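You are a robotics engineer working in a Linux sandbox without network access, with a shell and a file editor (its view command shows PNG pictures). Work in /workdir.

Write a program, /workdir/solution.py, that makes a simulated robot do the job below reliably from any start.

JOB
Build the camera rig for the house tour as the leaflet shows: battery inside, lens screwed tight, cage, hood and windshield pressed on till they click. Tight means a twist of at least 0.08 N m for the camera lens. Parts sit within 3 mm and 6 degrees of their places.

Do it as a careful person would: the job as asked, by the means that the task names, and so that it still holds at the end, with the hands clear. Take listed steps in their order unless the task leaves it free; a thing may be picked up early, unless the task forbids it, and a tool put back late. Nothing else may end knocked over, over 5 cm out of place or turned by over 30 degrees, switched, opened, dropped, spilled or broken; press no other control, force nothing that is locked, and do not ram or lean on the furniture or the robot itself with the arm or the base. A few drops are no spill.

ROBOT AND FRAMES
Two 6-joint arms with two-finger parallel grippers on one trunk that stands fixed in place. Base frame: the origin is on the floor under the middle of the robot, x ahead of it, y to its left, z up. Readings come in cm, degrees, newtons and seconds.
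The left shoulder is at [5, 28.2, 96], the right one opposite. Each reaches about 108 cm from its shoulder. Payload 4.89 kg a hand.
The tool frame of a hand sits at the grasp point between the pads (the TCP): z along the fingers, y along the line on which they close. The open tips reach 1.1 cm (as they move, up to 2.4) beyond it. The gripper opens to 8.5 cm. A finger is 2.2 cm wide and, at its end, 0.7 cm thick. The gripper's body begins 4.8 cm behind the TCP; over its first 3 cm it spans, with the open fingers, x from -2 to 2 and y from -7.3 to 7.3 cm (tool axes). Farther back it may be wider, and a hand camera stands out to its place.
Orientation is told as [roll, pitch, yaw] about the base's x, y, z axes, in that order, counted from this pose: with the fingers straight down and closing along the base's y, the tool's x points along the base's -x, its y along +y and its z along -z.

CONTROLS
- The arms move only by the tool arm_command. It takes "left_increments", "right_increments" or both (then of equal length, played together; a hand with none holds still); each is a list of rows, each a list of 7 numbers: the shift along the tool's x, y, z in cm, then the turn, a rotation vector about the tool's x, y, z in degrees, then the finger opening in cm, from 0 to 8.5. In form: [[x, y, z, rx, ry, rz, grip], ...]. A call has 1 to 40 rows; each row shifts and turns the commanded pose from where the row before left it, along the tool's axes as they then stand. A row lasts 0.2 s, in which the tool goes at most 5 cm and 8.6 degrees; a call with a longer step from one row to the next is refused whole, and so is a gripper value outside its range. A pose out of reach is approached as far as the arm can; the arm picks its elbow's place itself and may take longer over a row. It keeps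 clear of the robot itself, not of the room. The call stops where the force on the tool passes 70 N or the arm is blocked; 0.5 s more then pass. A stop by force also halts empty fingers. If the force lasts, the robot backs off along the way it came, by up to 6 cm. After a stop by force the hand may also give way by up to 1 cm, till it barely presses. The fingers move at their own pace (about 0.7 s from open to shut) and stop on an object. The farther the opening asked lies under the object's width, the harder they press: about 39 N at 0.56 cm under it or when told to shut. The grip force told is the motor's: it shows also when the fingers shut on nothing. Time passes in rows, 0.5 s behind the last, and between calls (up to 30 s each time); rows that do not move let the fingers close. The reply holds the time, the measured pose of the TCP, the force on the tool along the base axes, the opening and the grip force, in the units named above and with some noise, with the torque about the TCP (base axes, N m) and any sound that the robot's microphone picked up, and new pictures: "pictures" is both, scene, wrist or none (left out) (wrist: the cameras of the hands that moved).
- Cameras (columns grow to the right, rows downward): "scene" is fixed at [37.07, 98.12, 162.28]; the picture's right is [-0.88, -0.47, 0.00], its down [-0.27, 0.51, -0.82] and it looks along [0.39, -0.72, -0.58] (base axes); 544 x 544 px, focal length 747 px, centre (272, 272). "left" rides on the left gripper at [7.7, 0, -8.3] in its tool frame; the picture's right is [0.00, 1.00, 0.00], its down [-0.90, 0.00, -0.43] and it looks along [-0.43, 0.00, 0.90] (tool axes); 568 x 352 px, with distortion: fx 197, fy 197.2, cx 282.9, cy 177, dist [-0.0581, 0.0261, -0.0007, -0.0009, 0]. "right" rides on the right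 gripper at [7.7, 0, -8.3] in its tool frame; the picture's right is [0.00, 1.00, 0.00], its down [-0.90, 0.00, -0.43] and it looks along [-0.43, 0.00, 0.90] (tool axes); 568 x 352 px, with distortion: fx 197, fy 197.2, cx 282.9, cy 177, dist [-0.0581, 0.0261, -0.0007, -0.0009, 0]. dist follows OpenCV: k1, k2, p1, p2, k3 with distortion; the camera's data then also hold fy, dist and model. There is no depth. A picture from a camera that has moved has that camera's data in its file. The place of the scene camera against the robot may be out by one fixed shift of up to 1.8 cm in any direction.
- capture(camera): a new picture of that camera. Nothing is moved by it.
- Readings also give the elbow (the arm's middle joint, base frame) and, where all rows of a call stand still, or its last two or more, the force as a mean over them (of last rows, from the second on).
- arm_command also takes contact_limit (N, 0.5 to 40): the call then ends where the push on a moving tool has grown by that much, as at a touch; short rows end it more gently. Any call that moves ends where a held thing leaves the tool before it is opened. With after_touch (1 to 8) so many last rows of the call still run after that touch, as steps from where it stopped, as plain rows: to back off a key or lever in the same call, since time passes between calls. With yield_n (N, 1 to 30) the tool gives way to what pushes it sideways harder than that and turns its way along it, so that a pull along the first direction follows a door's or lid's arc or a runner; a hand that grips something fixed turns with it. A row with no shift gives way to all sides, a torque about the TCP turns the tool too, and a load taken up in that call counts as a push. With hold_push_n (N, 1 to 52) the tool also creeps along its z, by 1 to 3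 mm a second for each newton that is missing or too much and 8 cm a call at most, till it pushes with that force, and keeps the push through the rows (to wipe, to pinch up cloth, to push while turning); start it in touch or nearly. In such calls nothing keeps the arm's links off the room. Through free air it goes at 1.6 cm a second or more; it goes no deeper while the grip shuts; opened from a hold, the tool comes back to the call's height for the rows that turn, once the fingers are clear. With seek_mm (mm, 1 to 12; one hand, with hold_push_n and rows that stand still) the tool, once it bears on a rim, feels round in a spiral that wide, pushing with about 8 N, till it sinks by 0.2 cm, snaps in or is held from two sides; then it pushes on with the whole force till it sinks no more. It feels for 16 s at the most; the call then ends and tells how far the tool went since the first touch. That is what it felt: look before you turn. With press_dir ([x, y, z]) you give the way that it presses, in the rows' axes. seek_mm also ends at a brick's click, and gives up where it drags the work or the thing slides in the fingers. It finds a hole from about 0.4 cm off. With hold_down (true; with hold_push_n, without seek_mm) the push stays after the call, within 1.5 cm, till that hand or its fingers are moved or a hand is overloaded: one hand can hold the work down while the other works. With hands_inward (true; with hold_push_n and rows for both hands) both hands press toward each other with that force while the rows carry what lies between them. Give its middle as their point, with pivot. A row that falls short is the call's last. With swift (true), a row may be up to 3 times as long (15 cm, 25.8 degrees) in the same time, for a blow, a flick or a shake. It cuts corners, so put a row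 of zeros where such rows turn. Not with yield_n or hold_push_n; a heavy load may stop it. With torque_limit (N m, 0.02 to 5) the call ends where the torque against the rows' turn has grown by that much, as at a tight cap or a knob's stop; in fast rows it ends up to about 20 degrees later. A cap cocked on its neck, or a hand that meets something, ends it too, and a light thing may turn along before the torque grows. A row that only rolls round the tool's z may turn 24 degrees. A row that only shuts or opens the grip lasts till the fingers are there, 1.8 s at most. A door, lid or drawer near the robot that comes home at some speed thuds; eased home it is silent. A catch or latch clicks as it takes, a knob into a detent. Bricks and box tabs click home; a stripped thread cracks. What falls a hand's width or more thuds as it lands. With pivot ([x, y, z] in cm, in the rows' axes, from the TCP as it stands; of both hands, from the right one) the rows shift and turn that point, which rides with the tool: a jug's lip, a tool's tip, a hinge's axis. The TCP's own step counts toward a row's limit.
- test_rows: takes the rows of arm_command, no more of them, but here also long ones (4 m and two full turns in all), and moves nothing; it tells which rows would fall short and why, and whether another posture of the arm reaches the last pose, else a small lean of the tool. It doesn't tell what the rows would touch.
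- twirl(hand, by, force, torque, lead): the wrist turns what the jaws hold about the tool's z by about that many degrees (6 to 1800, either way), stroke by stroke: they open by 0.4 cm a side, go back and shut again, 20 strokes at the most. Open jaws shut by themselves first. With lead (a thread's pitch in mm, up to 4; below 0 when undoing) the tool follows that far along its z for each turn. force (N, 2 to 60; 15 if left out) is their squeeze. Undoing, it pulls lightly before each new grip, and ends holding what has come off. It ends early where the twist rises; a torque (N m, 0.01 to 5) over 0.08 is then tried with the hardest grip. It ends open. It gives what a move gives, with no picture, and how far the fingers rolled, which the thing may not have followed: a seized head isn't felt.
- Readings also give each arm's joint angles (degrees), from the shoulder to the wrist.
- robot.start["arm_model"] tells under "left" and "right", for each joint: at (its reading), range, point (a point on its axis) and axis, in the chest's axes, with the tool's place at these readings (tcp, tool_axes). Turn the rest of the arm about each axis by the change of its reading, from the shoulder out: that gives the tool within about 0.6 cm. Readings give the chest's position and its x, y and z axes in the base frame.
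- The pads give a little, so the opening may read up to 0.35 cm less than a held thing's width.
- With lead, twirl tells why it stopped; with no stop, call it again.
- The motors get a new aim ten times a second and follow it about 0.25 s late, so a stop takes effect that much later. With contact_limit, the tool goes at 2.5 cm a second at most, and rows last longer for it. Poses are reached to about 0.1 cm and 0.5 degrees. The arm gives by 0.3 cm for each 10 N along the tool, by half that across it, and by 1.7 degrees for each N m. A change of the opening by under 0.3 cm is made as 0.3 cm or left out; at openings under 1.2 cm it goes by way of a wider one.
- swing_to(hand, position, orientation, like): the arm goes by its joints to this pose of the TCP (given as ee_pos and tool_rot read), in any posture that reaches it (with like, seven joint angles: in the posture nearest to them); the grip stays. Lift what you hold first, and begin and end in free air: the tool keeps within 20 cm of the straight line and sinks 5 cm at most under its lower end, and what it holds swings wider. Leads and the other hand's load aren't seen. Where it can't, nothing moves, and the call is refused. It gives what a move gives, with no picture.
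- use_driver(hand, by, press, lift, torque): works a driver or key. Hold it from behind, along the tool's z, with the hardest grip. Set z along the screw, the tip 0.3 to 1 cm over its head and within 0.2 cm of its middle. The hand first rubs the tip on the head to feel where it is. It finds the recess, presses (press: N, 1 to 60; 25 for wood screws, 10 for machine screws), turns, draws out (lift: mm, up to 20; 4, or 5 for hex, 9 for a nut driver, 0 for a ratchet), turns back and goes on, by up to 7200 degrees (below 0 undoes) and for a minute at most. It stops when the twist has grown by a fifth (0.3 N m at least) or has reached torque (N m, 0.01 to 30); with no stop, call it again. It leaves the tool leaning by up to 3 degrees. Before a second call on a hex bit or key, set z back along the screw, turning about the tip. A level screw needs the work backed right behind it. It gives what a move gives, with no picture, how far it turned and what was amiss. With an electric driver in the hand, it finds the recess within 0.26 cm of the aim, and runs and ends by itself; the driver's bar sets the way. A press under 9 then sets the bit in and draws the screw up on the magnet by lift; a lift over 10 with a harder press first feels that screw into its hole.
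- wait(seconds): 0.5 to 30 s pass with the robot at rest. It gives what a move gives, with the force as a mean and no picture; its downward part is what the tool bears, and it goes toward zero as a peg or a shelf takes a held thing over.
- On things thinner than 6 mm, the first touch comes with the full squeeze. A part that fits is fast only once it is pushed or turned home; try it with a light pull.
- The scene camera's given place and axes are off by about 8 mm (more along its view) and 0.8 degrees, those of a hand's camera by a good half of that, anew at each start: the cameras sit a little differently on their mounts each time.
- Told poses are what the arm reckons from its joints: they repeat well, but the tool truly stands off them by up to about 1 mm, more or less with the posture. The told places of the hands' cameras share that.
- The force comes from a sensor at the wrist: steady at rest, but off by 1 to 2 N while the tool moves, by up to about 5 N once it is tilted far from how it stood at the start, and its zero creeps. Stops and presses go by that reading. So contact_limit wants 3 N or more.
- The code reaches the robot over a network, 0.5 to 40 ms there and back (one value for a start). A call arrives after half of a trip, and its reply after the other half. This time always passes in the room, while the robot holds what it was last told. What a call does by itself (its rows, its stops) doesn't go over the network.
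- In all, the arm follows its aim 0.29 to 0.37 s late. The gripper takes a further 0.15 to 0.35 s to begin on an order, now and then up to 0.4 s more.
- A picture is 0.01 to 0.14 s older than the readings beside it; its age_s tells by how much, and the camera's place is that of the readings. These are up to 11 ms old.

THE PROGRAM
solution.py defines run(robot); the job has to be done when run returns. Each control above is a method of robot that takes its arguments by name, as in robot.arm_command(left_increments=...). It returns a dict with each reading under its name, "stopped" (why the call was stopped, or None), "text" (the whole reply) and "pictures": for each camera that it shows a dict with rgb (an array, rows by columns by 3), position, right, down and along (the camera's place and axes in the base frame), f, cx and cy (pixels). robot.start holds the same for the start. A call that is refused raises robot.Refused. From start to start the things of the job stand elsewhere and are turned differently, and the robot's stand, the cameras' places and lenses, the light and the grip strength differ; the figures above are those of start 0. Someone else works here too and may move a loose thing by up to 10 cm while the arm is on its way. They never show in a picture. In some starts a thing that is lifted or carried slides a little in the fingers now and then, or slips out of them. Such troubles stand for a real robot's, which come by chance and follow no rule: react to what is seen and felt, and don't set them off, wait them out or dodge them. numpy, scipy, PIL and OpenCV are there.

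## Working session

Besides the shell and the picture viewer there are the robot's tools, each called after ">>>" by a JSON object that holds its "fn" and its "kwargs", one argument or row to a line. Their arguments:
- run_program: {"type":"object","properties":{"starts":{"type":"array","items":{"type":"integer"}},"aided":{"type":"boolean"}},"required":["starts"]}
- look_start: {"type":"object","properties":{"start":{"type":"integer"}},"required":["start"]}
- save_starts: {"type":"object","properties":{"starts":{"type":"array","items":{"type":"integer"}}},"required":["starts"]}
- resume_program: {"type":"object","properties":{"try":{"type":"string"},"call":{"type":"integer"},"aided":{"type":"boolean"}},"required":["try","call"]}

Start 0 reads:
t: 0.0
left_ee_pos: [49.99, 25.27, 110.35]
left_tool_rot: [0.0, -0.1, 0.0]
left_contact_force: [0.0, 0.0, 0.0]
left_ft_torque: [0.0, 0.0, 0.0]
left_width: 8.52
left_gripper_force: 0.0
left_joint angles: [4.2, -5.3, 0.0, 100.8, 95.6, 90.0, 4.3]
left_elbow: [2.0, 41.58, 138.33]
right_ee_pos: [59.64, -24.18, 106.23]
right_tool_rot: [0.0, 0.0, 0.0]
right_contact_force: [0.0, 0.0, 0.0]
right_ft_torque: [0.0, 0.0, 0.0]
right_width: 8.52
right_gripper_force: 0.1
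right_joint angles: [4.7, 8.7, 0.0, 92.4, 101.1, 90.0, 4.7]
right_elbow: [12.4, -40.8, 137.99]
chest position: [0.01, -0.02, 96.0]
chest axes: [[1.0, 0.0, 0.0], [0.0, 1.0, 0.0], [0.0, 0.0, 1.0]]
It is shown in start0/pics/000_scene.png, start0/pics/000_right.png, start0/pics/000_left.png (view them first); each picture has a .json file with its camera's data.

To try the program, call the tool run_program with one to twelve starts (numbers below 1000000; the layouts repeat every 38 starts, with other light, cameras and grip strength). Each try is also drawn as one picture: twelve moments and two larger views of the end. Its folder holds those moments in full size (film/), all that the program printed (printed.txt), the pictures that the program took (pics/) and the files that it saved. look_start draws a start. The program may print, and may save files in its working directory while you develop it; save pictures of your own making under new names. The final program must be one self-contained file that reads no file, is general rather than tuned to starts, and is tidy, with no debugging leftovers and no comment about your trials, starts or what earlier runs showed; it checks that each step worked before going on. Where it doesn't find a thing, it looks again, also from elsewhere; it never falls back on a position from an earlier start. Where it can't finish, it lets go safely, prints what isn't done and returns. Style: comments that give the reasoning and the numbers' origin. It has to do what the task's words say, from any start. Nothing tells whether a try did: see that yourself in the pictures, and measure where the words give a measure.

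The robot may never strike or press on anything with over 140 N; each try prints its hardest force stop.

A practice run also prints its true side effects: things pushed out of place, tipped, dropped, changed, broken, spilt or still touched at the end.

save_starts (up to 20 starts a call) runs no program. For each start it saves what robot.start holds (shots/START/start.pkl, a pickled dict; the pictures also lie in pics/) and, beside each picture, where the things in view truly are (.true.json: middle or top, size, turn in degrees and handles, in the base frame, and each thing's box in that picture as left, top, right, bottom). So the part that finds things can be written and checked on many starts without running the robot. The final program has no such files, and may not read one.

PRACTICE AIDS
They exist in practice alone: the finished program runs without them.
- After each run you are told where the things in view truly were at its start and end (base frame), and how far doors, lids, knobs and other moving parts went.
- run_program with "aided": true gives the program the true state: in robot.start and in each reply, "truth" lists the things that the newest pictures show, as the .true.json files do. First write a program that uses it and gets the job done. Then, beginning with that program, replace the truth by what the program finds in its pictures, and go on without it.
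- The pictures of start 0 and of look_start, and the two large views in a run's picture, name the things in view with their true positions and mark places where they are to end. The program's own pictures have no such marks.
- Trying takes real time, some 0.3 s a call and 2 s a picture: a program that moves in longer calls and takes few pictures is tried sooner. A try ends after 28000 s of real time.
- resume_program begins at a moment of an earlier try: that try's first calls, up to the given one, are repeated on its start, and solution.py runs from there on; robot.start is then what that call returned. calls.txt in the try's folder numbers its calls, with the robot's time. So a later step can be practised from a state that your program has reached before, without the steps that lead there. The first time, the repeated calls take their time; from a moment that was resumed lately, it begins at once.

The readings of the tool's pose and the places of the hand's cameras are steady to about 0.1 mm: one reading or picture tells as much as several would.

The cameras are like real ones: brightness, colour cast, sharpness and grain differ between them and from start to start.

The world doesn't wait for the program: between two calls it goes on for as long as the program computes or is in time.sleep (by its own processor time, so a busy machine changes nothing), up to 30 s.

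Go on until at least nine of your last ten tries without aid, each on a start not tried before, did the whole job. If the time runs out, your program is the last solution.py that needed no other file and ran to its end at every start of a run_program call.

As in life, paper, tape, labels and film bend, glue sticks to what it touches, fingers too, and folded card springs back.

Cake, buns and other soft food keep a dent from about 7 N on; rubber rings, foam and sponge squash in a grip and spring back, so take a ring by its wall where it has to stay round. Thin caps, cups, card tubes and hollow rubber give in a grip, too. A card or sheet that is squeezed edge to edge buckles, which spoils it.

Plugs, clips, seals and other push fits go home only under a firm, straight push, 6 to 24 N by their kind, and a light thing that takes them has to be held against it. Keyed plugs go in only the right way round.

```bash
cd /workdir; ls -laR . | head -50; for f in start0/pics/*.json; do echo $f; cat $f; echo; done
```

```text
.:
total 16
drwxr-xr-x  4 agent agent 4096 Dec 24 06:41 .
drwxr-xr-x 22 root  root  4096 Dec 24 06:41 ..
drwxr-xr-x  2 agent agent 4096 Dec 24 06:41 pics
drwxr-xr-x  3 agent agent 4096 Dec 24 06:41 start0

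./pics:
total 8
drwxr-xr-x 2 agent agent 4096 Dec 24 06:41 .
drwxr-xr-x 4 agent agent 4096 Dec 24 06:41 ..

./start0:
total 12
drwxr-xr-x 3 agent agent 4096 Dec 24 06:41 .
drwxr-xr-x 4 agent agent 4096 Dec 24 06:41 ..
drwxr-xr-x 2 agent agent 4096 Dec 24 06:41 pics

./start0/pics:
total 1040
drwxr-xr-x 2 agent agent   4096 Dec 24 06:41 .
drwxr-xr-x 3 agent agent   4096 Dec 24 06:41 ..
-rw-r--r-- 1 agent agent    274 Jan  1  1970 000_left.json
-rw-r--r-- 1 agent agent 290751 Jan  1  1970 000_left.png
-rw-r--r-- 1 agent agent    272 Jan  1  1970 000_right.json
-rw-r--r-- 1 agent agent 289863 Jan  1  1970 000_right.png
-rw-r--r-- 1 agent agent    195 Jan  1  1970 000_scene.json
-rw-r--r-- 1 agent agent 460660 Jan  1  1970 000_scene.png
start0/pics/000_left.json
{"position": [42.34, 25.19, 118.6], "right": [-0.0007, 1.0, -0.0003], "down": [0.9021, 0.0007, 0.4314], "along": [0.4314, -0.0001, -0.9021], "f": 197.0, "cx": 282.9, "cy": 177.0, "fy": 197.2, "dist": [-0.0581, 0.0261, -0.0007, -0.0009, 0], "model": "radial", "age_s": 0.103}
start0/pics/000_right.json
{"position": [52.03, -24.22, 114.54], "right": [-0.0002, 1.0, -0.0001], "down": [0.9026, 0.0003, 0.4304], "along": [0.4304, 0.0, -0.9026], "f": 197.0, "cx": 282.9, "cy": 177.0, "fy": 197.2, "dist": [-0.0581, 0.0261, -0.0007, -0.0009, 0], "model": "radial", "age_s": 0.114}
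start0/pics/000_scene.json
{"position": [37.07, 98.12, 162.28], "right": [-0.8811, -0.473, 0.0], "down": [-0.2723, 0.5072, -0.8177], "along": [0.3867, -0.7205, -0.5756], "f": 747.3, "cx": 272.0, "cy": 272.0, "age_s": 0.11}
```

View /workdir/start0/pics/000_scene.png

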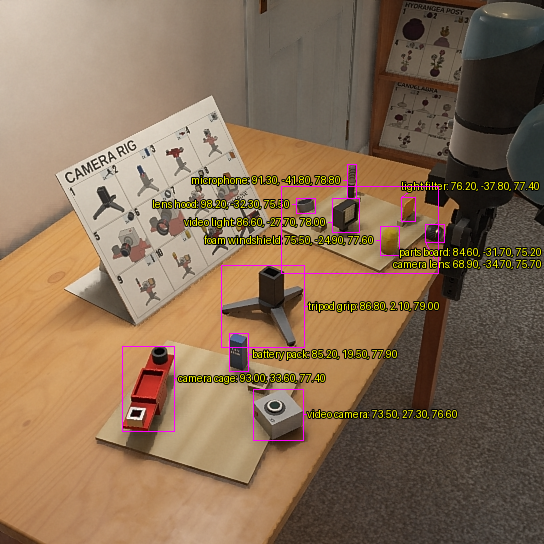

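View /workdir/start0/pics/000_right.png

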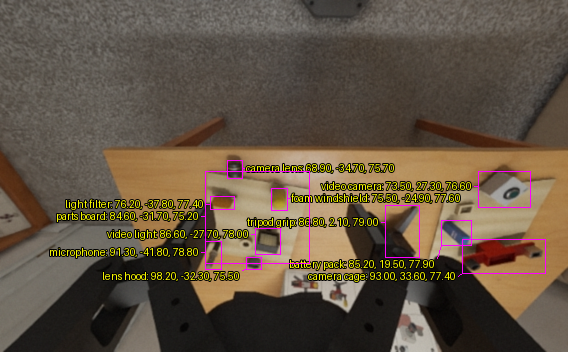

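View /workdir/start0/pics/000_left.png

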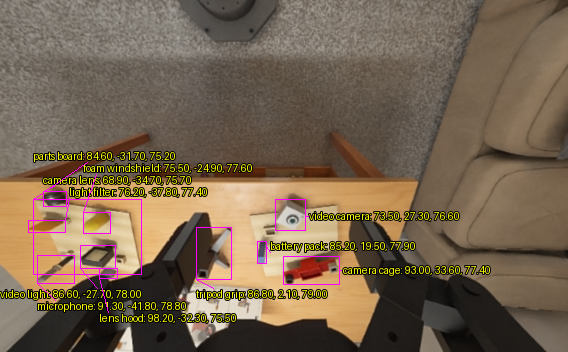

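>>> {"fn": "save_starts", "kwargs": {
  "starts": [0,1,2,3,4,5,6,7,8,9,10,11,12,13,14,15,16,17,18,19]
}}

```text
shots/0: start.pkl, pics/000_scene.true.json, pics/000_right.true.json, pics/000_left.true.json
shots/1: start.pkl, pics/000_scene.true.json, pics/000_right.true.json, pics/000_left.true.json
shots/2: start.pkl, pics/000_scene.true.json, pics/000_right.true.json, pics/000_left.true.json
shots/3: start.pkl, pics/000_scene.true.json, pics/000_right.true.json, pics/000_left.true.json
shots/4: start.pkl, pics/000_scene.true.json, pics/000_right.true.json, pics/000_left.true.json
shots/5: start.pkl, pics/000_scene.true.json, pics/000_right.true.json, pics/000_left.true.json
shots/6: start.pkl, pics/000_scene.true.json, pics/000_right.true.json, pics/000_left.true.json
shots/7: start.pkl, pics/000_scene.true.json, pics/000_right.true.json, pics/000_left.true.json
shots/8: start.pkl, pics/000_scene.true.json, pics/000_right.true.json, pics/000_left.true.json
shots/9: start.pkl, pics/000_scene.true.json, pics/000_right.true.json, pics/000_left.true.json
shots/10: start.pkl, pics/000_scene.true.json, pics/000_right.true.json, pics/000_left.true.json
shots/11: start.pkl, pics/000_scene.true.json, pics/000_right.true.json, pics/000_left.true.json
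shots/12: start.pkl, pics/000_scene.true.json, pics/000_right.true.json, pics/000_left.true.json
shots/13: start.pkl, pics/000_scene.true.json, pics/000_right.true.json, pics/000_left.true.json
shots/14: start.pkl, pics/000_scene.true.json, pics/000_right.true.json, pics/000_left.true.json
shots/15: start.pkl, pics/000_scene.true.json, pics/000_right.true.json, pics/000_left.true.json
shots/16: start.pkl, pics/000_scene.true.json, pics/000_right.true.json, pics/000_left.true.json
shots/17: start.pkl, pics/000_scene.true.json, pics/000_right.true.json, pics/000_left.true.json
shots/18: start.pkl, pics/000_scene.true.json, pics/000_right.true.json, pics/000_left.true.json
shots/19: start.pkl, pics/000_scene.true.json, pics/000_right.true.json, pics/000_left.true.json
```

```bash
cd /workdir; ls -R shots | head -40; nproc; free -g; python3 -c "import cv2, scipy, numpy, sys; print(cv2.__version__, scipy.__version__, numpy.__version__, sys.version)"; pip list 2>/dev/null
```

```text
shots:
0
1
10
11
12
13
14
15
16
17
18
19
2
3
4
5
6
7
8
9

shots/0:
pics
start.pkl

shots/0/pics:
000_left.json
000_left.png
000_left.true.json
000_right.json
000_right.png
000_right.true.json
000_scene.json
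000_scene.png
000_scene.true.json

shots/1:
pics
start.pkl
2
               total        used        free      shared  buff/cache   available
Mem:               3           0           3           0           0           3
Swap:              0           0           0
4.12.0 1.16.1 2.3.5 3.13.15 (main, Aug  5 2026, 12:25:43) [GCC 15.3.0]
```

>>> {"fn": "save_starts", "kwargs": {
  "starts": [20,21,22,23,24,25,26,27,28,29,30,31,32,33,34,35,36,37]
}}

```text
shots/20: start.pkl, pics/000_scene.true.json, pics/000_right.true.json, pics/000_left.true.json
shots/21: start.pkl, pics/000_scene.true.json, pics/000_right.true.json, pics/000_left.true.json
shots/22: start.pkl, pics/000_scene.true.json, pics/000_right.true.json, pics/000_left.true.json
shots/23: start.pkl, pics/000_scene.true.json, pics/000_right.true.json, pics/000_left.true.json
shots/24: start.pkl, pics/000_scene.true.json, pics/000_right.true.json, pics/000_left.true.json
shots/25: start.pkl, pics/000_scene.true.json, pics/000_right.true.json, pics/000_left.true.json
shots/26: start.pkl, pics/000_scene.true.json, pics/000_right.true.json, pics/000_left.true.json
shots/27: start.pkl, pics/000_scene.true.json, pics/000_right.true.json, pics/000_left.true.json
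shots/28: start.pkl, pics/000_scene.true.json, pics/000_right.true.json, pics/000_left.true.json
shots/29: start.pkl, pics/000_scene.true.json, pics/000_right.true.json, pics/000_left.true.json
shots/30: start.pkl, pics/000_scene.true.json, pics/000_right.true.json, pics/000_left.true.json
shots/31: start.pkl, pics/000_scene.true.json, pics/000_right.true.json, pics/000_left.true.json
shots/32: start.pkl, pics/000_scene.true.json, pics/000_right.true.json, pics/000_left.true.json
shots/33: start.pkl, pics/000_scene.true.json, pics/000_right.true.json, pics/000_left.true.json
shots/34: start.pkl, pics/000_scene.true.json, pics/000_right.true.json, pics/000_left.true.json
shots/35: start.pkl, pics/000_scene.true.json, pics/000_right.true.json, pics/000_left.true.json
shots/36: start.pkl, pics/000_scene.true.json, pics/000_right.true.json, pics/000_left.true.json
shots/37: start.pkl, pics/000_scene.true.json, pics/000_right.true.json, pics/000_left.true.json
```

```bash
cd /workdir; cat shots/0/pics/000_scene.true.json; echo; python3 -c "
import pickle
s=pickle.load(open('shots/0/start.pkl','rb'))
for k,v in s.items():
    if k=='pictures':
        for c,p in v.items(): print(c,{a:(b.shape if a=='rgb' else b) for a,b in p.items()})
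    else: print(k,repr(v))
"
```

```text
{"time_s": 0.0, "things": [{"name": "tripod grip", "centre": [86.8, 2.1, 79.0], "size": [16.6, 14.6, 10.0], "yaw": 171.0, "tilt": 0, "foot_top_z": [74.0, 84.0], "box": [221, 265, 304, 347]}, {"name": "battery pack", "centre": [85.2, 19.5, 77.9], "size": [2.4, 1.8, 6.2], "yaw": -178.0, "tilt": 0, "foot_top_z": [74.8, 81.0], "box": [229, 333, 248, 371]}, {"name": "video camera", "centre": [73.5, 27.3, 76.6], "size": [5.6, 5.6, 3.7], "yaw": -30.0, "tilt": 0, "foot_top_z": [74.8, 78.5], "box": [253, 389, 303, 440]}, {"name": "video light", "centre": [86.6, -27.7, 78.0], "size": [5.4, 2.9, 6.4], "yaw": -104.0, "tilt": 0, "foot_top_z": [74.8, 81.2], "box": [332, 198, 359, 232]}, {"name": "light filter", "centre": [76.2, -37.8, 77.4], "size": [4.6, 0.3, 5.3], "yaw": -100.0, "tilt": 3, "foot_top_z": [74.8, 80.1], "box": [401, 197, 415, 221]}, {"name": "microphone", "centre": [91.3, -41.8, 78.8], "size": [2.2, 2.2, 8.1], "yaw": -21.0, "tilt": 0, "foot_top_z": [74.8, 82.9], "box": [347, 164, 356, 198]}, {"name": "camera cage", "centre": [93.0, 33.6, 77.4], "size": [16.4, 4.0, 5.2], "yaw": 111.0, "tilt": 0, "foot_top_z": [74.8, 80.0], "box": [122, 346, 174, 431]}, {"name": "camera lens", "centre": [68.9, -34.7, 75.7], "size": [3.3, 3.3, 3.0], "yaw": 88.0, "tilt": 90, "foot_top_z": [73.9, 77.4], "box": [425, 224, 444, 242]}, {"name": "lens hood", "centre": [98.2, -32.3, 75.5], "size": [4.1, 3.9, 2.0], "yaw": 140.0, "tilt": 19, "foot_top_z": [73.7, 77.4], "box": [296, 198, 315, 213]}, {"name": "foam windshield", "centre": [75.5, -24.9, 77.6], "size": [3.4, 3.4, 5.7], "yaw": -68.0, "tilt": 0, "foot_top_z": [74.8, 80.5], "box": [380, 226, 399, 255]}, {"name": "parts board", "centre": [84.6, -31.7, 75.2], "size": [24.0, 25.0, 2.4], "yaw": -100.0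, "tilt": 0, "foot_top_z": [74.0, 76.4], "box": [281, 186, 438, 273]}]}
stopped None
text 't: 0.0\nleft_ee_pos: [49.99, 25.27, 110.35]\nleft_tool_rot: [0.0, -0.1, 0.0]\nleft_contact_force: [0.0, 0.0, 0.0]\nleft_ft_torque: [0.0, 0.0, 0.0]\nleft_width: 8.52\nleft_gripper_force: 0.0\nleft_joint angles: [4.2, -5.3, 0.0, 100.8, 95.6, 90.0, 4.3]\nleft_elbow: [2.0, 41.58, 138.33]\nright_ee_pos: [59.64, -24.18, 106.23]\nright_tool_rot: [0.0, 0.0, 0.0]\nright_contact_force: [0.0, 0.0, 0.0]\nright_ft_torque: [0.0, 0.0, 0.0]\nright_width: 8.52\nright_gripper_force: 0.1\nright_joint angles: [4.7, 8.7, 0.0, 92.4, 101.1, 90.0, 4.7]\nright_elbow: [12.4, -40.8, 137.99]\nchest position: [0.01, -0.02, 96.0]\nchest axes: [[1.0, 0.0, 0.0], [0.0, 1.0, 0.0], [0.0, 0.0, 1.0]]'
t 0.0
left_ee_pos [49.99, 25.27, 110.35]
left_tool_rot [0.0, -0.1, 0.0]
left_contact_force [0.0, 0.0, 0.0]
left_ft_torque [0.0, 0.0, 0.0]
left_width 8.52
left_gripper_force 0.0
left_joint angles [4.2, -5.3, 0.0, 100.8, 95.6, 90.0, 4.3]
left_elbow [2.0, 41.58, 138.33]
right_ee_pos [59.64, -24.18, 106.23]
right_tool_rot [0.0, 0.0, 0.0]
right_contact_force [0.0, 0.0, 0.0]
right_ft_torque [0.0, 0.0, 0.0]
right_width 8.52
right_gripper_force 0.1
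right_joint angles [4.7, 8.7, 0.0, 92.4, 101.1, 90.0, 4.7]
right_elbow [12.4, -40.8, 137.99]
chest position [0.01, -0.02, 96.0]
chest axes [[1.0, 0.0, 0.0], [0.0, 1.0, 0.0], [0.0, 0.0, 1.0]]
scene {'position': array([ 37.07,  98.12, 162.28]), 'right': array([-0.8811, -0.473 ,  0.    ]), 'down': array([-0.2723,  0.5072, -0.8177]), 'along': array([ 0.3867, -0.7205, -0.5756]), 'f': 747.3, 'cx': 272.0, 'cy': 272.0, 'age_s': 0.11, 'rgb': (544, 544, 3)}
right {'position': array([ 52.03, -24.22, 114.54]), 'right': array([-2.e-04,  1.e+00, -1.e-04]), 'down': array([9.026e-01, 3.000e-04, 4.304e-01]), 'along': array([ 0.4304,  0.    , -0.9026]), 'f': 197.0, 'cx': 282.9, 'cy': 177.0, 'fy': 197.2, 'dist': array([-0.0581,  0.0261, -0.0007, -0.0009,  0.    ]), 'model': 'radial', 'age_s': 0.114, 'rgb': (352, 568, 3)}
left {'position': array([ 42.34,  25.19, 118.6 ]), 'right': array([-7.e-04,  1.e+00, -3.e-04]), 'down': array([9.021e-01, 7.000e-04, 4.314e-01]), 'along': array([ 4.314e-01, -1.000e-04, -9.021e-01]), 'f': 197.0, 'cx': 282.9, 'cy': 177.0, 'fy': 197.2, 'dist': array([-0.0581,  0.0261, -0.0007, -0.0009,  0.    ]), 'model': 'radial', 'age_s': 0.103, 'rgb': (352, 568, 3)}
arm_model {'left': {'at': [4.25, -5.3, 0.0, 100.85, 95.61, 89.99, 4.27], 'range': [[-170.0, 170.0], [-95.0, 112.0], [0.0, 0.0], [2.0, 164.0], [-66.0, 273.0], [-170.0, 170.0], [-175.0, 175.0]], 'point': [[6.0, 42.0, 0.0], [4.98, 28.24, 0.0], [4.98, 28.24, 0.0], [2.04, 41.59, 42.32], [40.94, 38.7, 38.53], [40.0, 26.04, 38.53], [49.99, 25.29, 28.54]], 'axis': [[0.0, 0.0, -1.0], [0.0741, 0.9973, 0.0], [0.0, 0.0, 0.0], [0.0741, 0.9973, 0.0], [-0.0741, -0.9973, 0.0], [0.9973, -0.0741, 0.0011], [-0.001, 0.0003, 1.0]], 'slides': [False, False, False, False, False, False, False], 'tcp': [50.0, 25.29, 14.33], 'tool_axes':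 [[-1.0, -0.0003, -0.001], [-0.0003, 1.0, -0.0003], [0.001, -0.0003, -1.0]]}, 'right': {'at': [4.68, 8.74, 0.0, 92.38, 101.1, 90.01, 4.68], 'range': [[-170.0, 170.0], [-95.0, 112.0], [0.0, 0.0], [2.0, 164.0], [-66.0, 273.0], [-170.0, 170.0], [-175.0, 175.0]], 'point': [[6.0, -42.0, 0.0], [4.88, -28.25, 0.0], [4.88, -28.25, 0.0], [12.38, -40.78, 42.01], [50.71, -37.64, 34.45], [49.68, -24.98, 34.45], [59.64, -24.17, 24.44]], 'axis': [[0.0, 0.0, 1.0], [-0.0815, 0.9967, 0.0], [0.0, 0.0, 0.0], [-0.0815, 0.9967, 0.0], [0.0815, -0.9967, 0.0], [-0.9967, -0.0815, 0.0004], [-0.0003, -0.0002, -1.0]], 'slides': [False, False, False, False, False, False, False], 'tcp': [59.64, -24.17, 10.24], 'tool_axes': [[-1.0, 0.0, 0.0003], [0.0, 1.0, -0.0002], [-0.0003, -0.0002, -1.0]]}}
```

```bash
cd /workdir; mkdir -p tmp; python3 -c "
import pickle, json, numpy as np, cv2
for i in range(38):
    t=json.load(open(f'shots/{i}/pics/000_scene.true.json'))['things']
    names={x['name'] for x in t}
    for c in ['left','right']:
        for x in json.load(open(f'shots/{i}/pics/000_{c}.true.json'))['things']:
            if x['name'] not in names: t.append(x); names.add(x['name'])
    s=pickle.load(open(f'shots/{i}/start.pkl','rb'))
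    print('==',i, s['left_ee_pos'], s['right_ee_pos'], s['chest position'], s['pictures']['scene']['position'], s['pictures']['left']['f'],s['pictures']['left']['rgb'].shape)
    if i<8:
      for x in t: print('   ',x['name'],x['centre'],x['size'],x['yaw'],x['tilt'],x['foot_top_z'], {k:v for k,v in x.items() if k not in ['name','centre','size','yaw','tilt','foot_top_z','box']})
ims=[pickle.load(open(f'shots/{i}/start.pkl','rb'))['pictures']['scene']['rgb'] for i in range(38)]
for k in range(0,36,6):
    m=np.vstack([np.hstack(ims[k+j*3:k+j*3+3]) for j in range(2)])
    cv2.imwrite(f'tmp/scenes{k}.png',m[:,:,::-1])
"
```

```text
== 0 [49.99, 25.27, 110.35] [59.64, -24.18, 106.23] [0.01, -0.02, 96.0] [ 37.07  98.12 162.28] 197.0 (352, 568, 3)
    tripod grip [86.8, 2.1, 79.0] [16.6, 14.6, 10.0] 171.0 0 [74.0, 84.0] {}
    battery pack [85.2, 19.5, 77.9] [2.4, 1.8, 6.2] -178.0 0 [74.8, 81.0] {}
    video camera [73.5, 27.3, 76.6] [5.6, 5.6, 3.7] -30.0 0 [74.8, 78.5] {}
    video light [86.6, -27.7, 78.0] [5.4, 2.9, 6.4] -104.0 0 [74.8, 81.2] {}
    light filter [76.2, -37.8, 77.4] [4.6, 0.3, 5.3] -100.0 3 [74.8, 80.1] {}
    microphone [91.3, -41.8, 78.8] [2.2, 2.2, 8.1] -21.0 0 [74.8, 82.9] {}
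    camera cage [93.0, 33.6, 77.4] [16.4, 4.0, 5.2] 111.0 0 [74.8, 80.0] {}
    camera lens [68.9, -34.7, 75.7] [3.3, 3.3, 3.0] 88.0 90 [73.9, 77.4] {}
    lens hood [98.2, -32.3, 75.5] [4.1, 3.9, 2.0] 140.0 19 [73.7, 77.4] {}
    foam windshield [75.5, -24.9, 77.6] [3.4, 3.4, 5.7] -68.0 0 [74.8, 80.5] {}
    parts board [84.6, -31.7, 75.2] [24.0, 25.0, 2.4] -100.0 0 [74.0, 76.4] {}
== 1 [63.7, 28.62, 101.66] [50.44, -24.45, 110.86] [-0.02, -0.01, 95.99] [ 56.95 -53.78 164.62] 197.0 (352, 568, 3)
    tripod grip [84.2, -0.8, 79.0] [16.6, 14.6, 10.0] -24.0 0 [74.0, 84.0] {}
    battery pack [75.6, 18.8, 77.9] [2.4, 1.8, 6.2] 176.0 0 [74.8, 81.0] {}
    video camera [72.5, 38.8, 76.3] [5.6, 5.6, 3.7] 13.0 8 [74.0, 78.6] {}
    video light [101.2, -29.3, 77.2] [5.4, 2.9, 6.4] -160.0 0 [74.0, 80.4] {}
    light filter [77.2, -39.8, 77.4] [4.6, 0.3, 5.3] -78.0 3 [74.8, 80.1] {}
    microphone [101.8, -36.5, 75.1] [2.2, 2.2, 8.1] 100.0 90 [73.8, 76.4] {}
    camera cage [84.7, 21.3, 77.4] [16.4, 4.0, 5.2] 85.0 0 [74.8, 80.0] {}
    camera lens [80.2, -26.3, 76.3] [3.3, 3.3, 3.0] -14.0 0 [74.8, 77.8] {}
    lens hood [89.8, -40.8, 75.8] [4.1, 3.9, 2.0] -167.0 0 [74.8, 76.8] {}
    foam windshield [90.8, -19.8, 77.6] [3.4, 3.4, 5.7] -165.0 0 [74.8, 80.5] {}
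    parts board [87.1, 28.8, 75.0] [24.0, 25.0, 2.0] -92.0 0 [74.0, 76.0] {}
== 2 [53.89, 15.49, 109.31] [59.44, -22.21, 102.84] [-0.0, 0.01, 95.99] [ -19.1  -160.46  211.58] 197.0 (352, 568, 3)
    tripod grip [79.7, -3.8, 79.0] [16.6, 14.6, 10.0] -165.0 0 [74.0, 84.0] {}
    battery pack [80.2, 12.7, 77.9] [2.4, 1.8, 6.2] 111.0 0 [74.8, 81.0] {}
    video camera [72.2, 34.0, 76.5] [5.6, 5.6, 3.7] 92.0 14 [74.0, 78.9] {}
    video light [65.8, -24.4, 77.2] [5.4, 2.9, 6.4] 2.0 0 [74.0, 80.4] {}
    light filter [74.7, -41.8, 77.4] [4.6, 0.3, 5.3] -94.0 3 [74.8, 80.1] {}
    microphone [98.5, -43.8, 75.1] [2.2, 2.2, 8.1] 82.0 90 [73.8, 76.4] {}
    camera cage [94.7, 21.8, 77.1] [16.4, 4.0, 5.2] -147.0 14 [72.6, 81.5] {}
    camera lens [87.8, -32.9, 76.3] [3.3, 3.3, 3.0] -169.0 0 [74.8, 77.8] {}
    lens hood [86.5, -23.4, 75.8] [4.1, 3.9, 2.0] -21.0 0 [74.8, 76.8] {}
    foam windshield [94.0, -26.5, 77.6] [3.4, 3.4, 5.7] -66.0 0 [74.8, 80.5] {}
    parts board [82.3, -34.8, 75.2] [24.0, 25.0, 2.4] -94.0 0 [74.0, 76.4] {}
    parts board [79.8, 21.3, 75.0] [24.0, 25.0, 2.0] -88.0 0 [74.0, 76.0] {}
== 3 [55.48, 29.65, 110.4] [53.1, -17.94, 106.33] [0.01, -0.01, 95.96] [ 57.66 -35.54 162.83] 197.0 (352, 568, 3)
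    tripod grip [80.0, 9.9, 79.0] [16.6, 14.6, 10.0] -9.0 0 [74.0, 84.0] {}
    battery pack [94.0, 38.6, 77.9] [2.4, 1.8, 6.2] -5.0 0 [74.8, 81.0] {}
    video camera [78.3, 51.8, 76.6] [5.6, 5.6, 3.7] -127.0 0 [74.8, 78.5] {}
    video light [96.8, -8.7, 78.0] [5.4, 2.9, 6.4] 73.0 0 [74.8, 81.2] {}
    light filter [78.9, -23.0, 77.4] [4.6, 0.3, 5.3] -90.0 3 [74.8, 80.1] {}
    microphone [89.3, -14.5, 78.8] [2.2, 2.2, 8.1] -38.0 0 [74.8, 82.9] {}
    camera cage [78.5, 42.7, 77.4] [16.4, 4.0, 5.2] 167.0 0 [74.8, 80.0] {}
    camera lens [82.0, -9.0, 76.3] [3.3, 3.3, 3.0] -151.0 0 [74.8, 77.8] {}
    lens hood [74.8, -6.2, 75.8] [4.1, 3.9, 2.0] -175.0 0 [74.8, 76.8] {}
    foam windshield [100.6, -15.2, 76.9] [3.4, 3.4, 5.7] -180.0 0 [74.0, 79.7] {}
== 4 [66.19, 32.59, 110.36] [59.49, -25.95, 106.05] [0.01, -0.01, 96.0] [ 65.04  77.94 135.72] 197.0 (352, 568, 3)
    tripod grip [82.2, 4.0, 79.0] [16.6, 14.6, 10.0] -37.0 0 [74.0, 84.0] {}
    battery pack [76.0, 14.3, 75.2] [2.4, 1.8, 6.2] -100.0 90 [74.0, 76.4] {}
    video camera [70.5, 38.0, 76.4] [5.6, 5.6, 3.7] 15.0 9 [74.0, 78.7] {}
    video light [89.8, -17.9, 78.0] [5.4, 2.9, 6.4] 29.0 0 [74.8, 81.2] {}
    light filter [82.2, -37.4, 77.4] [4.6, 0.3, 5.3] -82.0 3 [74.8, 80.1] {}
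    microphone [96.0, -26.1, 78.8] [2.2, 2.2, 8.1] -172.0 0 [74.8, 82.9] {}
    camera cage [84.8, 28.9, 77.4] [16.4, 4.0, 5.2] 27.0 0 [74.8, 80.0] {}
    camera lens [101.2, -21.3, 75.9] [3.3, 3.3, 3.0] 0.0 17 [73.9, 77.9] {}
    lens hood [75.3, -21.1, 75.8] [4.1, 3.9, 2.0] -80.0 0 [74.8, 76.8] {}
    foam windshield [97.5, -12.6, 76.9] [3.4, 3.4, 5.7] 93.0 0 [74.0, 79.7] {}
    parts board [84.3, 30.6, 75.0] [24.0, 25.0, 2.0] -95.0 0 [74.0, 76.0] {}
    parts board [88.2, -29.0, 75.2] [24.0, 25.0, 2.4] -82.0 0 [74.0, 76.4] {}
== 5 [60.16, 12.71, 107.83] [59.26, -33.98, 102.09] [-0.01, -0.01, 96.02] [ 49.88 -60.83 166.69] 197.0 (352, 568, 3)
    tripod grip [78.5, -5.3, 79.0] [16.6, 14.6, 10.0] -6.0 0 [74.0, 84.0] {}
    battery pack [76.0, 19.0, 77.9] [2.4, 1.8, 6.2] 15.0 0 [74.8, 81.0] {}
    video camera [65.3, 11.0, 76.3] [5.6, 5.6, 3.7] 56.0 7 [74.0, 78.6] {}
    video light [96.4, -44.0, 77.2] [5.4, 2.9, 6.4] 105.0 0 [74.0, 80.4] {}
    light filter [73.9, -43.0, 77.4] [4.6, 0.3, 5.3] -90.0 3 [74.8, 80.1] {}
    microphone [75.5, -34.9, 78.8] [2.2, 2.2, 8.1] -66.0 0 [74.8, 82.9] {}
    camera cage [92.7, 21.3, 77.4] [16.4, 4.0, 5.2] 113.0 0 [74.8, 80.0] {}
    camera lens [95.0, -29.6, 75.9] [3.3, 3.3, 3.0] -38.0 17 [73.8, 78.0] {}
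    lens hood [66.4, -31.1, 75.0] [4.1, 3.9, 2.0] -57.0 0 [74.0, 76.0] {}
    foam windshield [88.4, -18.8, 75.7] [3.4, 3.4, 5.7] 10.0 89 [73.5, 77.9] {}
    parts board [81.0, -35.5, 75.2] [24.0, 25.0, 2.4] -90.0 0 [74.0, 76.4] {}
    parts board [81.0, 21.5, 75.0] [24.0, 25.0, 2.0] -90.0 0 [74.0, 76.0] {}
== 6 [60.54, 37.77, 111.62] [56.6, -23.87, 108.97] [-0.01, 0.0, 95.99] [ 58.54  55.69 167.2 ] 197.0 (352, 568, 3)
    tripod grip [74.0, 10.9, 79.0] [16.6, 14.6, 10.0] 73.0 0 [74.0, 84.0] {}
    battery pack [69.3, 25.9, 77.9] [2.4, 1.8, 6.2] 142.0 0 [74.8, 81.0] {}
    video camera [78.2, 34.7, 76.6] [5.6, 5.6, 3.7] 164.0 0 [74.8, 78.5] {}
    video light [95.5, -32.4, 77.2] [5.4, 2.9, 6.4] 125.0 0 [74.0, 80.4] {}
    light filter [73.9, -28.0, 77.4] [4.6, 0.3, 5.3] -90.0 3 [74.8, 80.1] {}
    microphone [88.9, -23.6, 78.8] [2.2, 2.2, 8.1] -143.0 0 [74.8, 82.9] {}
    camera cage [90.1, 37.8, 77.4] [16.4, 4.0, 5.2] 58.0 0 [74.8, 80.0] {}
    camera lens [69.4, -7.7, 76.0] [3.3, 3.3, 3.0] 2.0 21 [73.9, 78.1] {}
    lens hood [66.1, -30.4, 75.0] [4.1, 3.9, 2.0] 8.0 0 [74.0, 76.0] {}
    foam windshield [65.7, -18.9, 76.9] [3.4, 3.4, 5.7] -115.0 0 [74.0, 79.7] {}
    parts board [80.8, 36.4, 75.0] [24.0, 25.0, 2.0] -92.0 0 [74.0, 76.0] {}
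    parts board [81.0, -20.5, 75.2] [24.0, 25.0, 2.4] -90.0 0 [74.0, 76.4] {}
== 7 [59.23, 26.59, 101.46] [56.3, -29.8, 107.14] [0.01, -0.0, 96.0] [ 28.83  65.81 197.93] 197.0 (352, 568, 3)
    tripod grip [79.0, 2.7, 79.0] [16.6, 14.6, 10.0] 130.0 0 [74.0, 84.0] {}
    battery pack [91.5, 28.6, 77.9] [2.4, 1.8, 6.2] -148.0 0 [74.8, 81.0] {}
    video camera [79.5, 19.2, 76.6] [5.6, 5.6, 3.7] -74.0 0 [74.8, 78.5] {}
    video light [93.5, -27.4, 78.0] [5.4, 2.9, 6.4] 104.0 0 [74.8, 81.2] {}
    light filter [75.5, -34.1, 77.4] [4.6, 0.3, 5.3] -90.0 3 [74.8, 80.1] {}
    microphone [66.6, -20.8, 78.0] [2.2, 2.2, 8.1] -6.0 0 [74.0, 82.1] {}
    camera cage [78.2, 47.4, 76.0] [16.4, 4.0, 5.2] -156.0 90 [74.0, 78.0] {}
    camera lens [87.0, -31.4, 76.3] [3.3, 3.3, 3.0] 163.0 0 [74.8, 77.8] {}
    lens hood [81.8, -39.1, 75.7] [4.1, 3.9, 2.0] 102.0 26 [73.8, 77.6] {}
    foam windshield [67.0, -13.2, 76.9] [3.4, 3.4, 5.7] -168.0 0 [74.0, 79.7] {}
    parts board [79.0, 31.2, 75.0] [24.0, 25.0, 2.0] -85.0 0 [74.0, 76.0] {}
    parts board [82.6, -26.6, 75.2] [24.0, 25.0, 2.4] -90.0 0 [74.0, 76.4] {}
== 8 [50.52, 24.17, 106.97] [58.08, -30.27, 102.62] [-0.0, 0.01, 96.0] [ 48.94  61.49 154.95] 197.0 (352, 568, 3)
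== 9 [58.92, 25.3, 110.57] [65.46, -28.51, 109.39] [-0.01, 0.02, 96.0] [1.2000e-01 8.6320e+01 1.5736e+02] 197.0 (352, 568, 3)
== 10 [51.82, 21.41, 109.89] [63.3, -24.68, 107.92] [-0.0, -0.01, 95.99] [ 54.44  51.09 165.61] 197.0 (352, 568, 3)
== 11 [53.55, 16.63, 110.04] [64.32, -45.18, 105.56] [0.0, -0.01, 96.0] [ 57.69  61.89 141.27] 197.0 (352, 568, 3)
== 12 [54.68, 31.69, 105.08] [60.03, -20.38, 106.16] [-0.01, -0.01, 95.98] [ 40.09  44.3  167.57] 197.0 (352, 568, 3)
== 13 [65.38, 42.61, 109.77] [59.52, -23.38, 111.09] [0.02, -0.0, 96.02] [ 25.52 -57.9  139.51] 197.0 (352, 568, 3)
== 14 [56.76, 20.47, 107.38] [60.03, -30.65, 102.81] [0.01, 0.01, 96.0] [ 45.14 102.9  157.94] 197.0 (352, 568, 3)
== 15 [62.42, 21.22, 101.87] [53.84, -28.73, 111.99] [0.02, -0.02, 95.99] [ 50.62 -46.41 168.03] 197.0 (352, 568, 3)
== 16 [68.87, 24.85, 104.5] [62.62, -26.15, 104.73] [-0.01, 0.01, 96.01] [ 44.   -69.38 192.31] 197.0 (352, 568, 3)
== 17 [60.29, 33.26, 104.74] [52.0, -20.86, 107.81] [0.02, 0.01, 96.0] [ 48.95 -44.95 164.98] 197.0 (352, 568, 3)
== 18 [64.65, 35.92, 111.02] [60.28, -28.72, 101.71] [-0.0, -0.0, 95.98] [  0.82 -89.81 219.03] 197.0 (352, 568, 3)
== 19 [58.15, 31.7, 109.52] [62.25, -23.6, 107.83] [-0.01, -0.0, 95.99] [ 62.99  65.94 141.18] 197.0 (352, 568, 3)
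== 20 [68.99, 34.67, 101.13] [63.83, -19.29, 103.59] [0.01, 0.0, 96.0] [ 41.78  74.03 197.34] 197.0 (352, 568, 3)
== 21 [70.06, 35.28, 103.21] [52.62, -19.32, 109.63] [-0.01, -0.0, 95.98] [ 52.71 -51.32 163.57] 197.0 (352, 568, 3)
== 22 [61.14, 32.64, 105.54] [66.52, -29.08, 104.69] [0.0, -0.0, 95.98] [-53.47 134.09 199.05] 197.0 (352, 568, 3)
== 23 [62.72, 25.04, 106.02] [68.51, -35.63, 103.58] [-0.01, -0.0, 96.02] [ 67.73 -83.42 137.32] 197.0 (352, 568, 3)
== 24 [63.44, 28.26, 106.08] [59.49, -19.15, 109.93] [-0.01, -0.01, 96.01] [ 62.58 -58.01 165.6 ] 197.0 (352, 568, 3)
== 25 [68.74, 36.34, 101.72] [52.79, -18.86, 107.01] [-0.0, -0.01, 95.99] [ 44.95 -51.21 158.05] 197.0 (352, 568, 3)
== 26 [54.88, 33.03, 111.14] [53.06, -18.16, 104.29] [-0.01, -0.0, 95.99] [ 68.24  89.75 138.03] 197.0 (352, 568, 3)
== 27 [61.46, 27.24, 109.73] [56.43, -20.23, 109.94] [-0.01, 0.01, 96.0] [ 39.3  -79.66 182.65] 197.0 (352, 568, 3)
== 28 [61.27, 21.98, 103.26] [58.81, -27.83, 110.99] [-0.0, -0.01, 96.0] [  11.51 -131.99  182.67] 197.0 (352, 568, 3)
== 29 [63.29, 45.62, 108.07] [55.23, -9.54, 111.55] [-0.0, -0.01, 96.0] [  -5.47 -107.72  176.77] 197.0 (352, 568, 3)
== 30 [65.4, 38.56, 102.91] [59.3, -15.55, 102.91] [-0.01, -0.01, 96.0] [  19.34 -118.33  192.84] 197.0 (352, 568, 3)
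== 31 [67.35, 29.58, 102.22] [54.44, -13.41, 109.05] [-0.02, 0.01, 96.02] [ 30.15  72.75 191.56] 197.0 (352, 568, 3)
== 32 [58.33, 27.72, 105.0] [62.15, -26.35, 109.26] [0.01, 0.01, 96.0] [ 56.92  52.91 172.65] 197.0 (352, 568, 3)
== 33 [64.66, 22.85, 109.63] [56.65, -29.02, 106.95] [-0.01, -0.0, 96.02] [ 33.83  71.4  140.08] 197.0 (352, 568, 3)
== 34 [68.67, 36.73, 107.04] [41.32, -58.62, 104.32] [0.01, -0.01, 96.0] [ 38.89 -61.22 177.88] 197.0 (352, 568, 3)
== 35 [64.18, 27.74, 104.46] [61.23, -25.48, 107.79] [0.02, 0.01, 96.0] [ 58.32 -45.31 162.83] 197.0 (352, 568, 3)
== 36 [53.48, 16.79, 105.36] [65.7, -35.71, 102.93] [0.0, 0.0, 95.99] [ 52.45  70.38 145.75] 197.0 (352, 568, 3)
== 37 [70.92, 30.01, 101.86] [62.93, -23.2, 110.43] [-0.01, -0.0, 96.0] [ 21.42  71.29 197.11] 197.0 (352, 568, 3)
```

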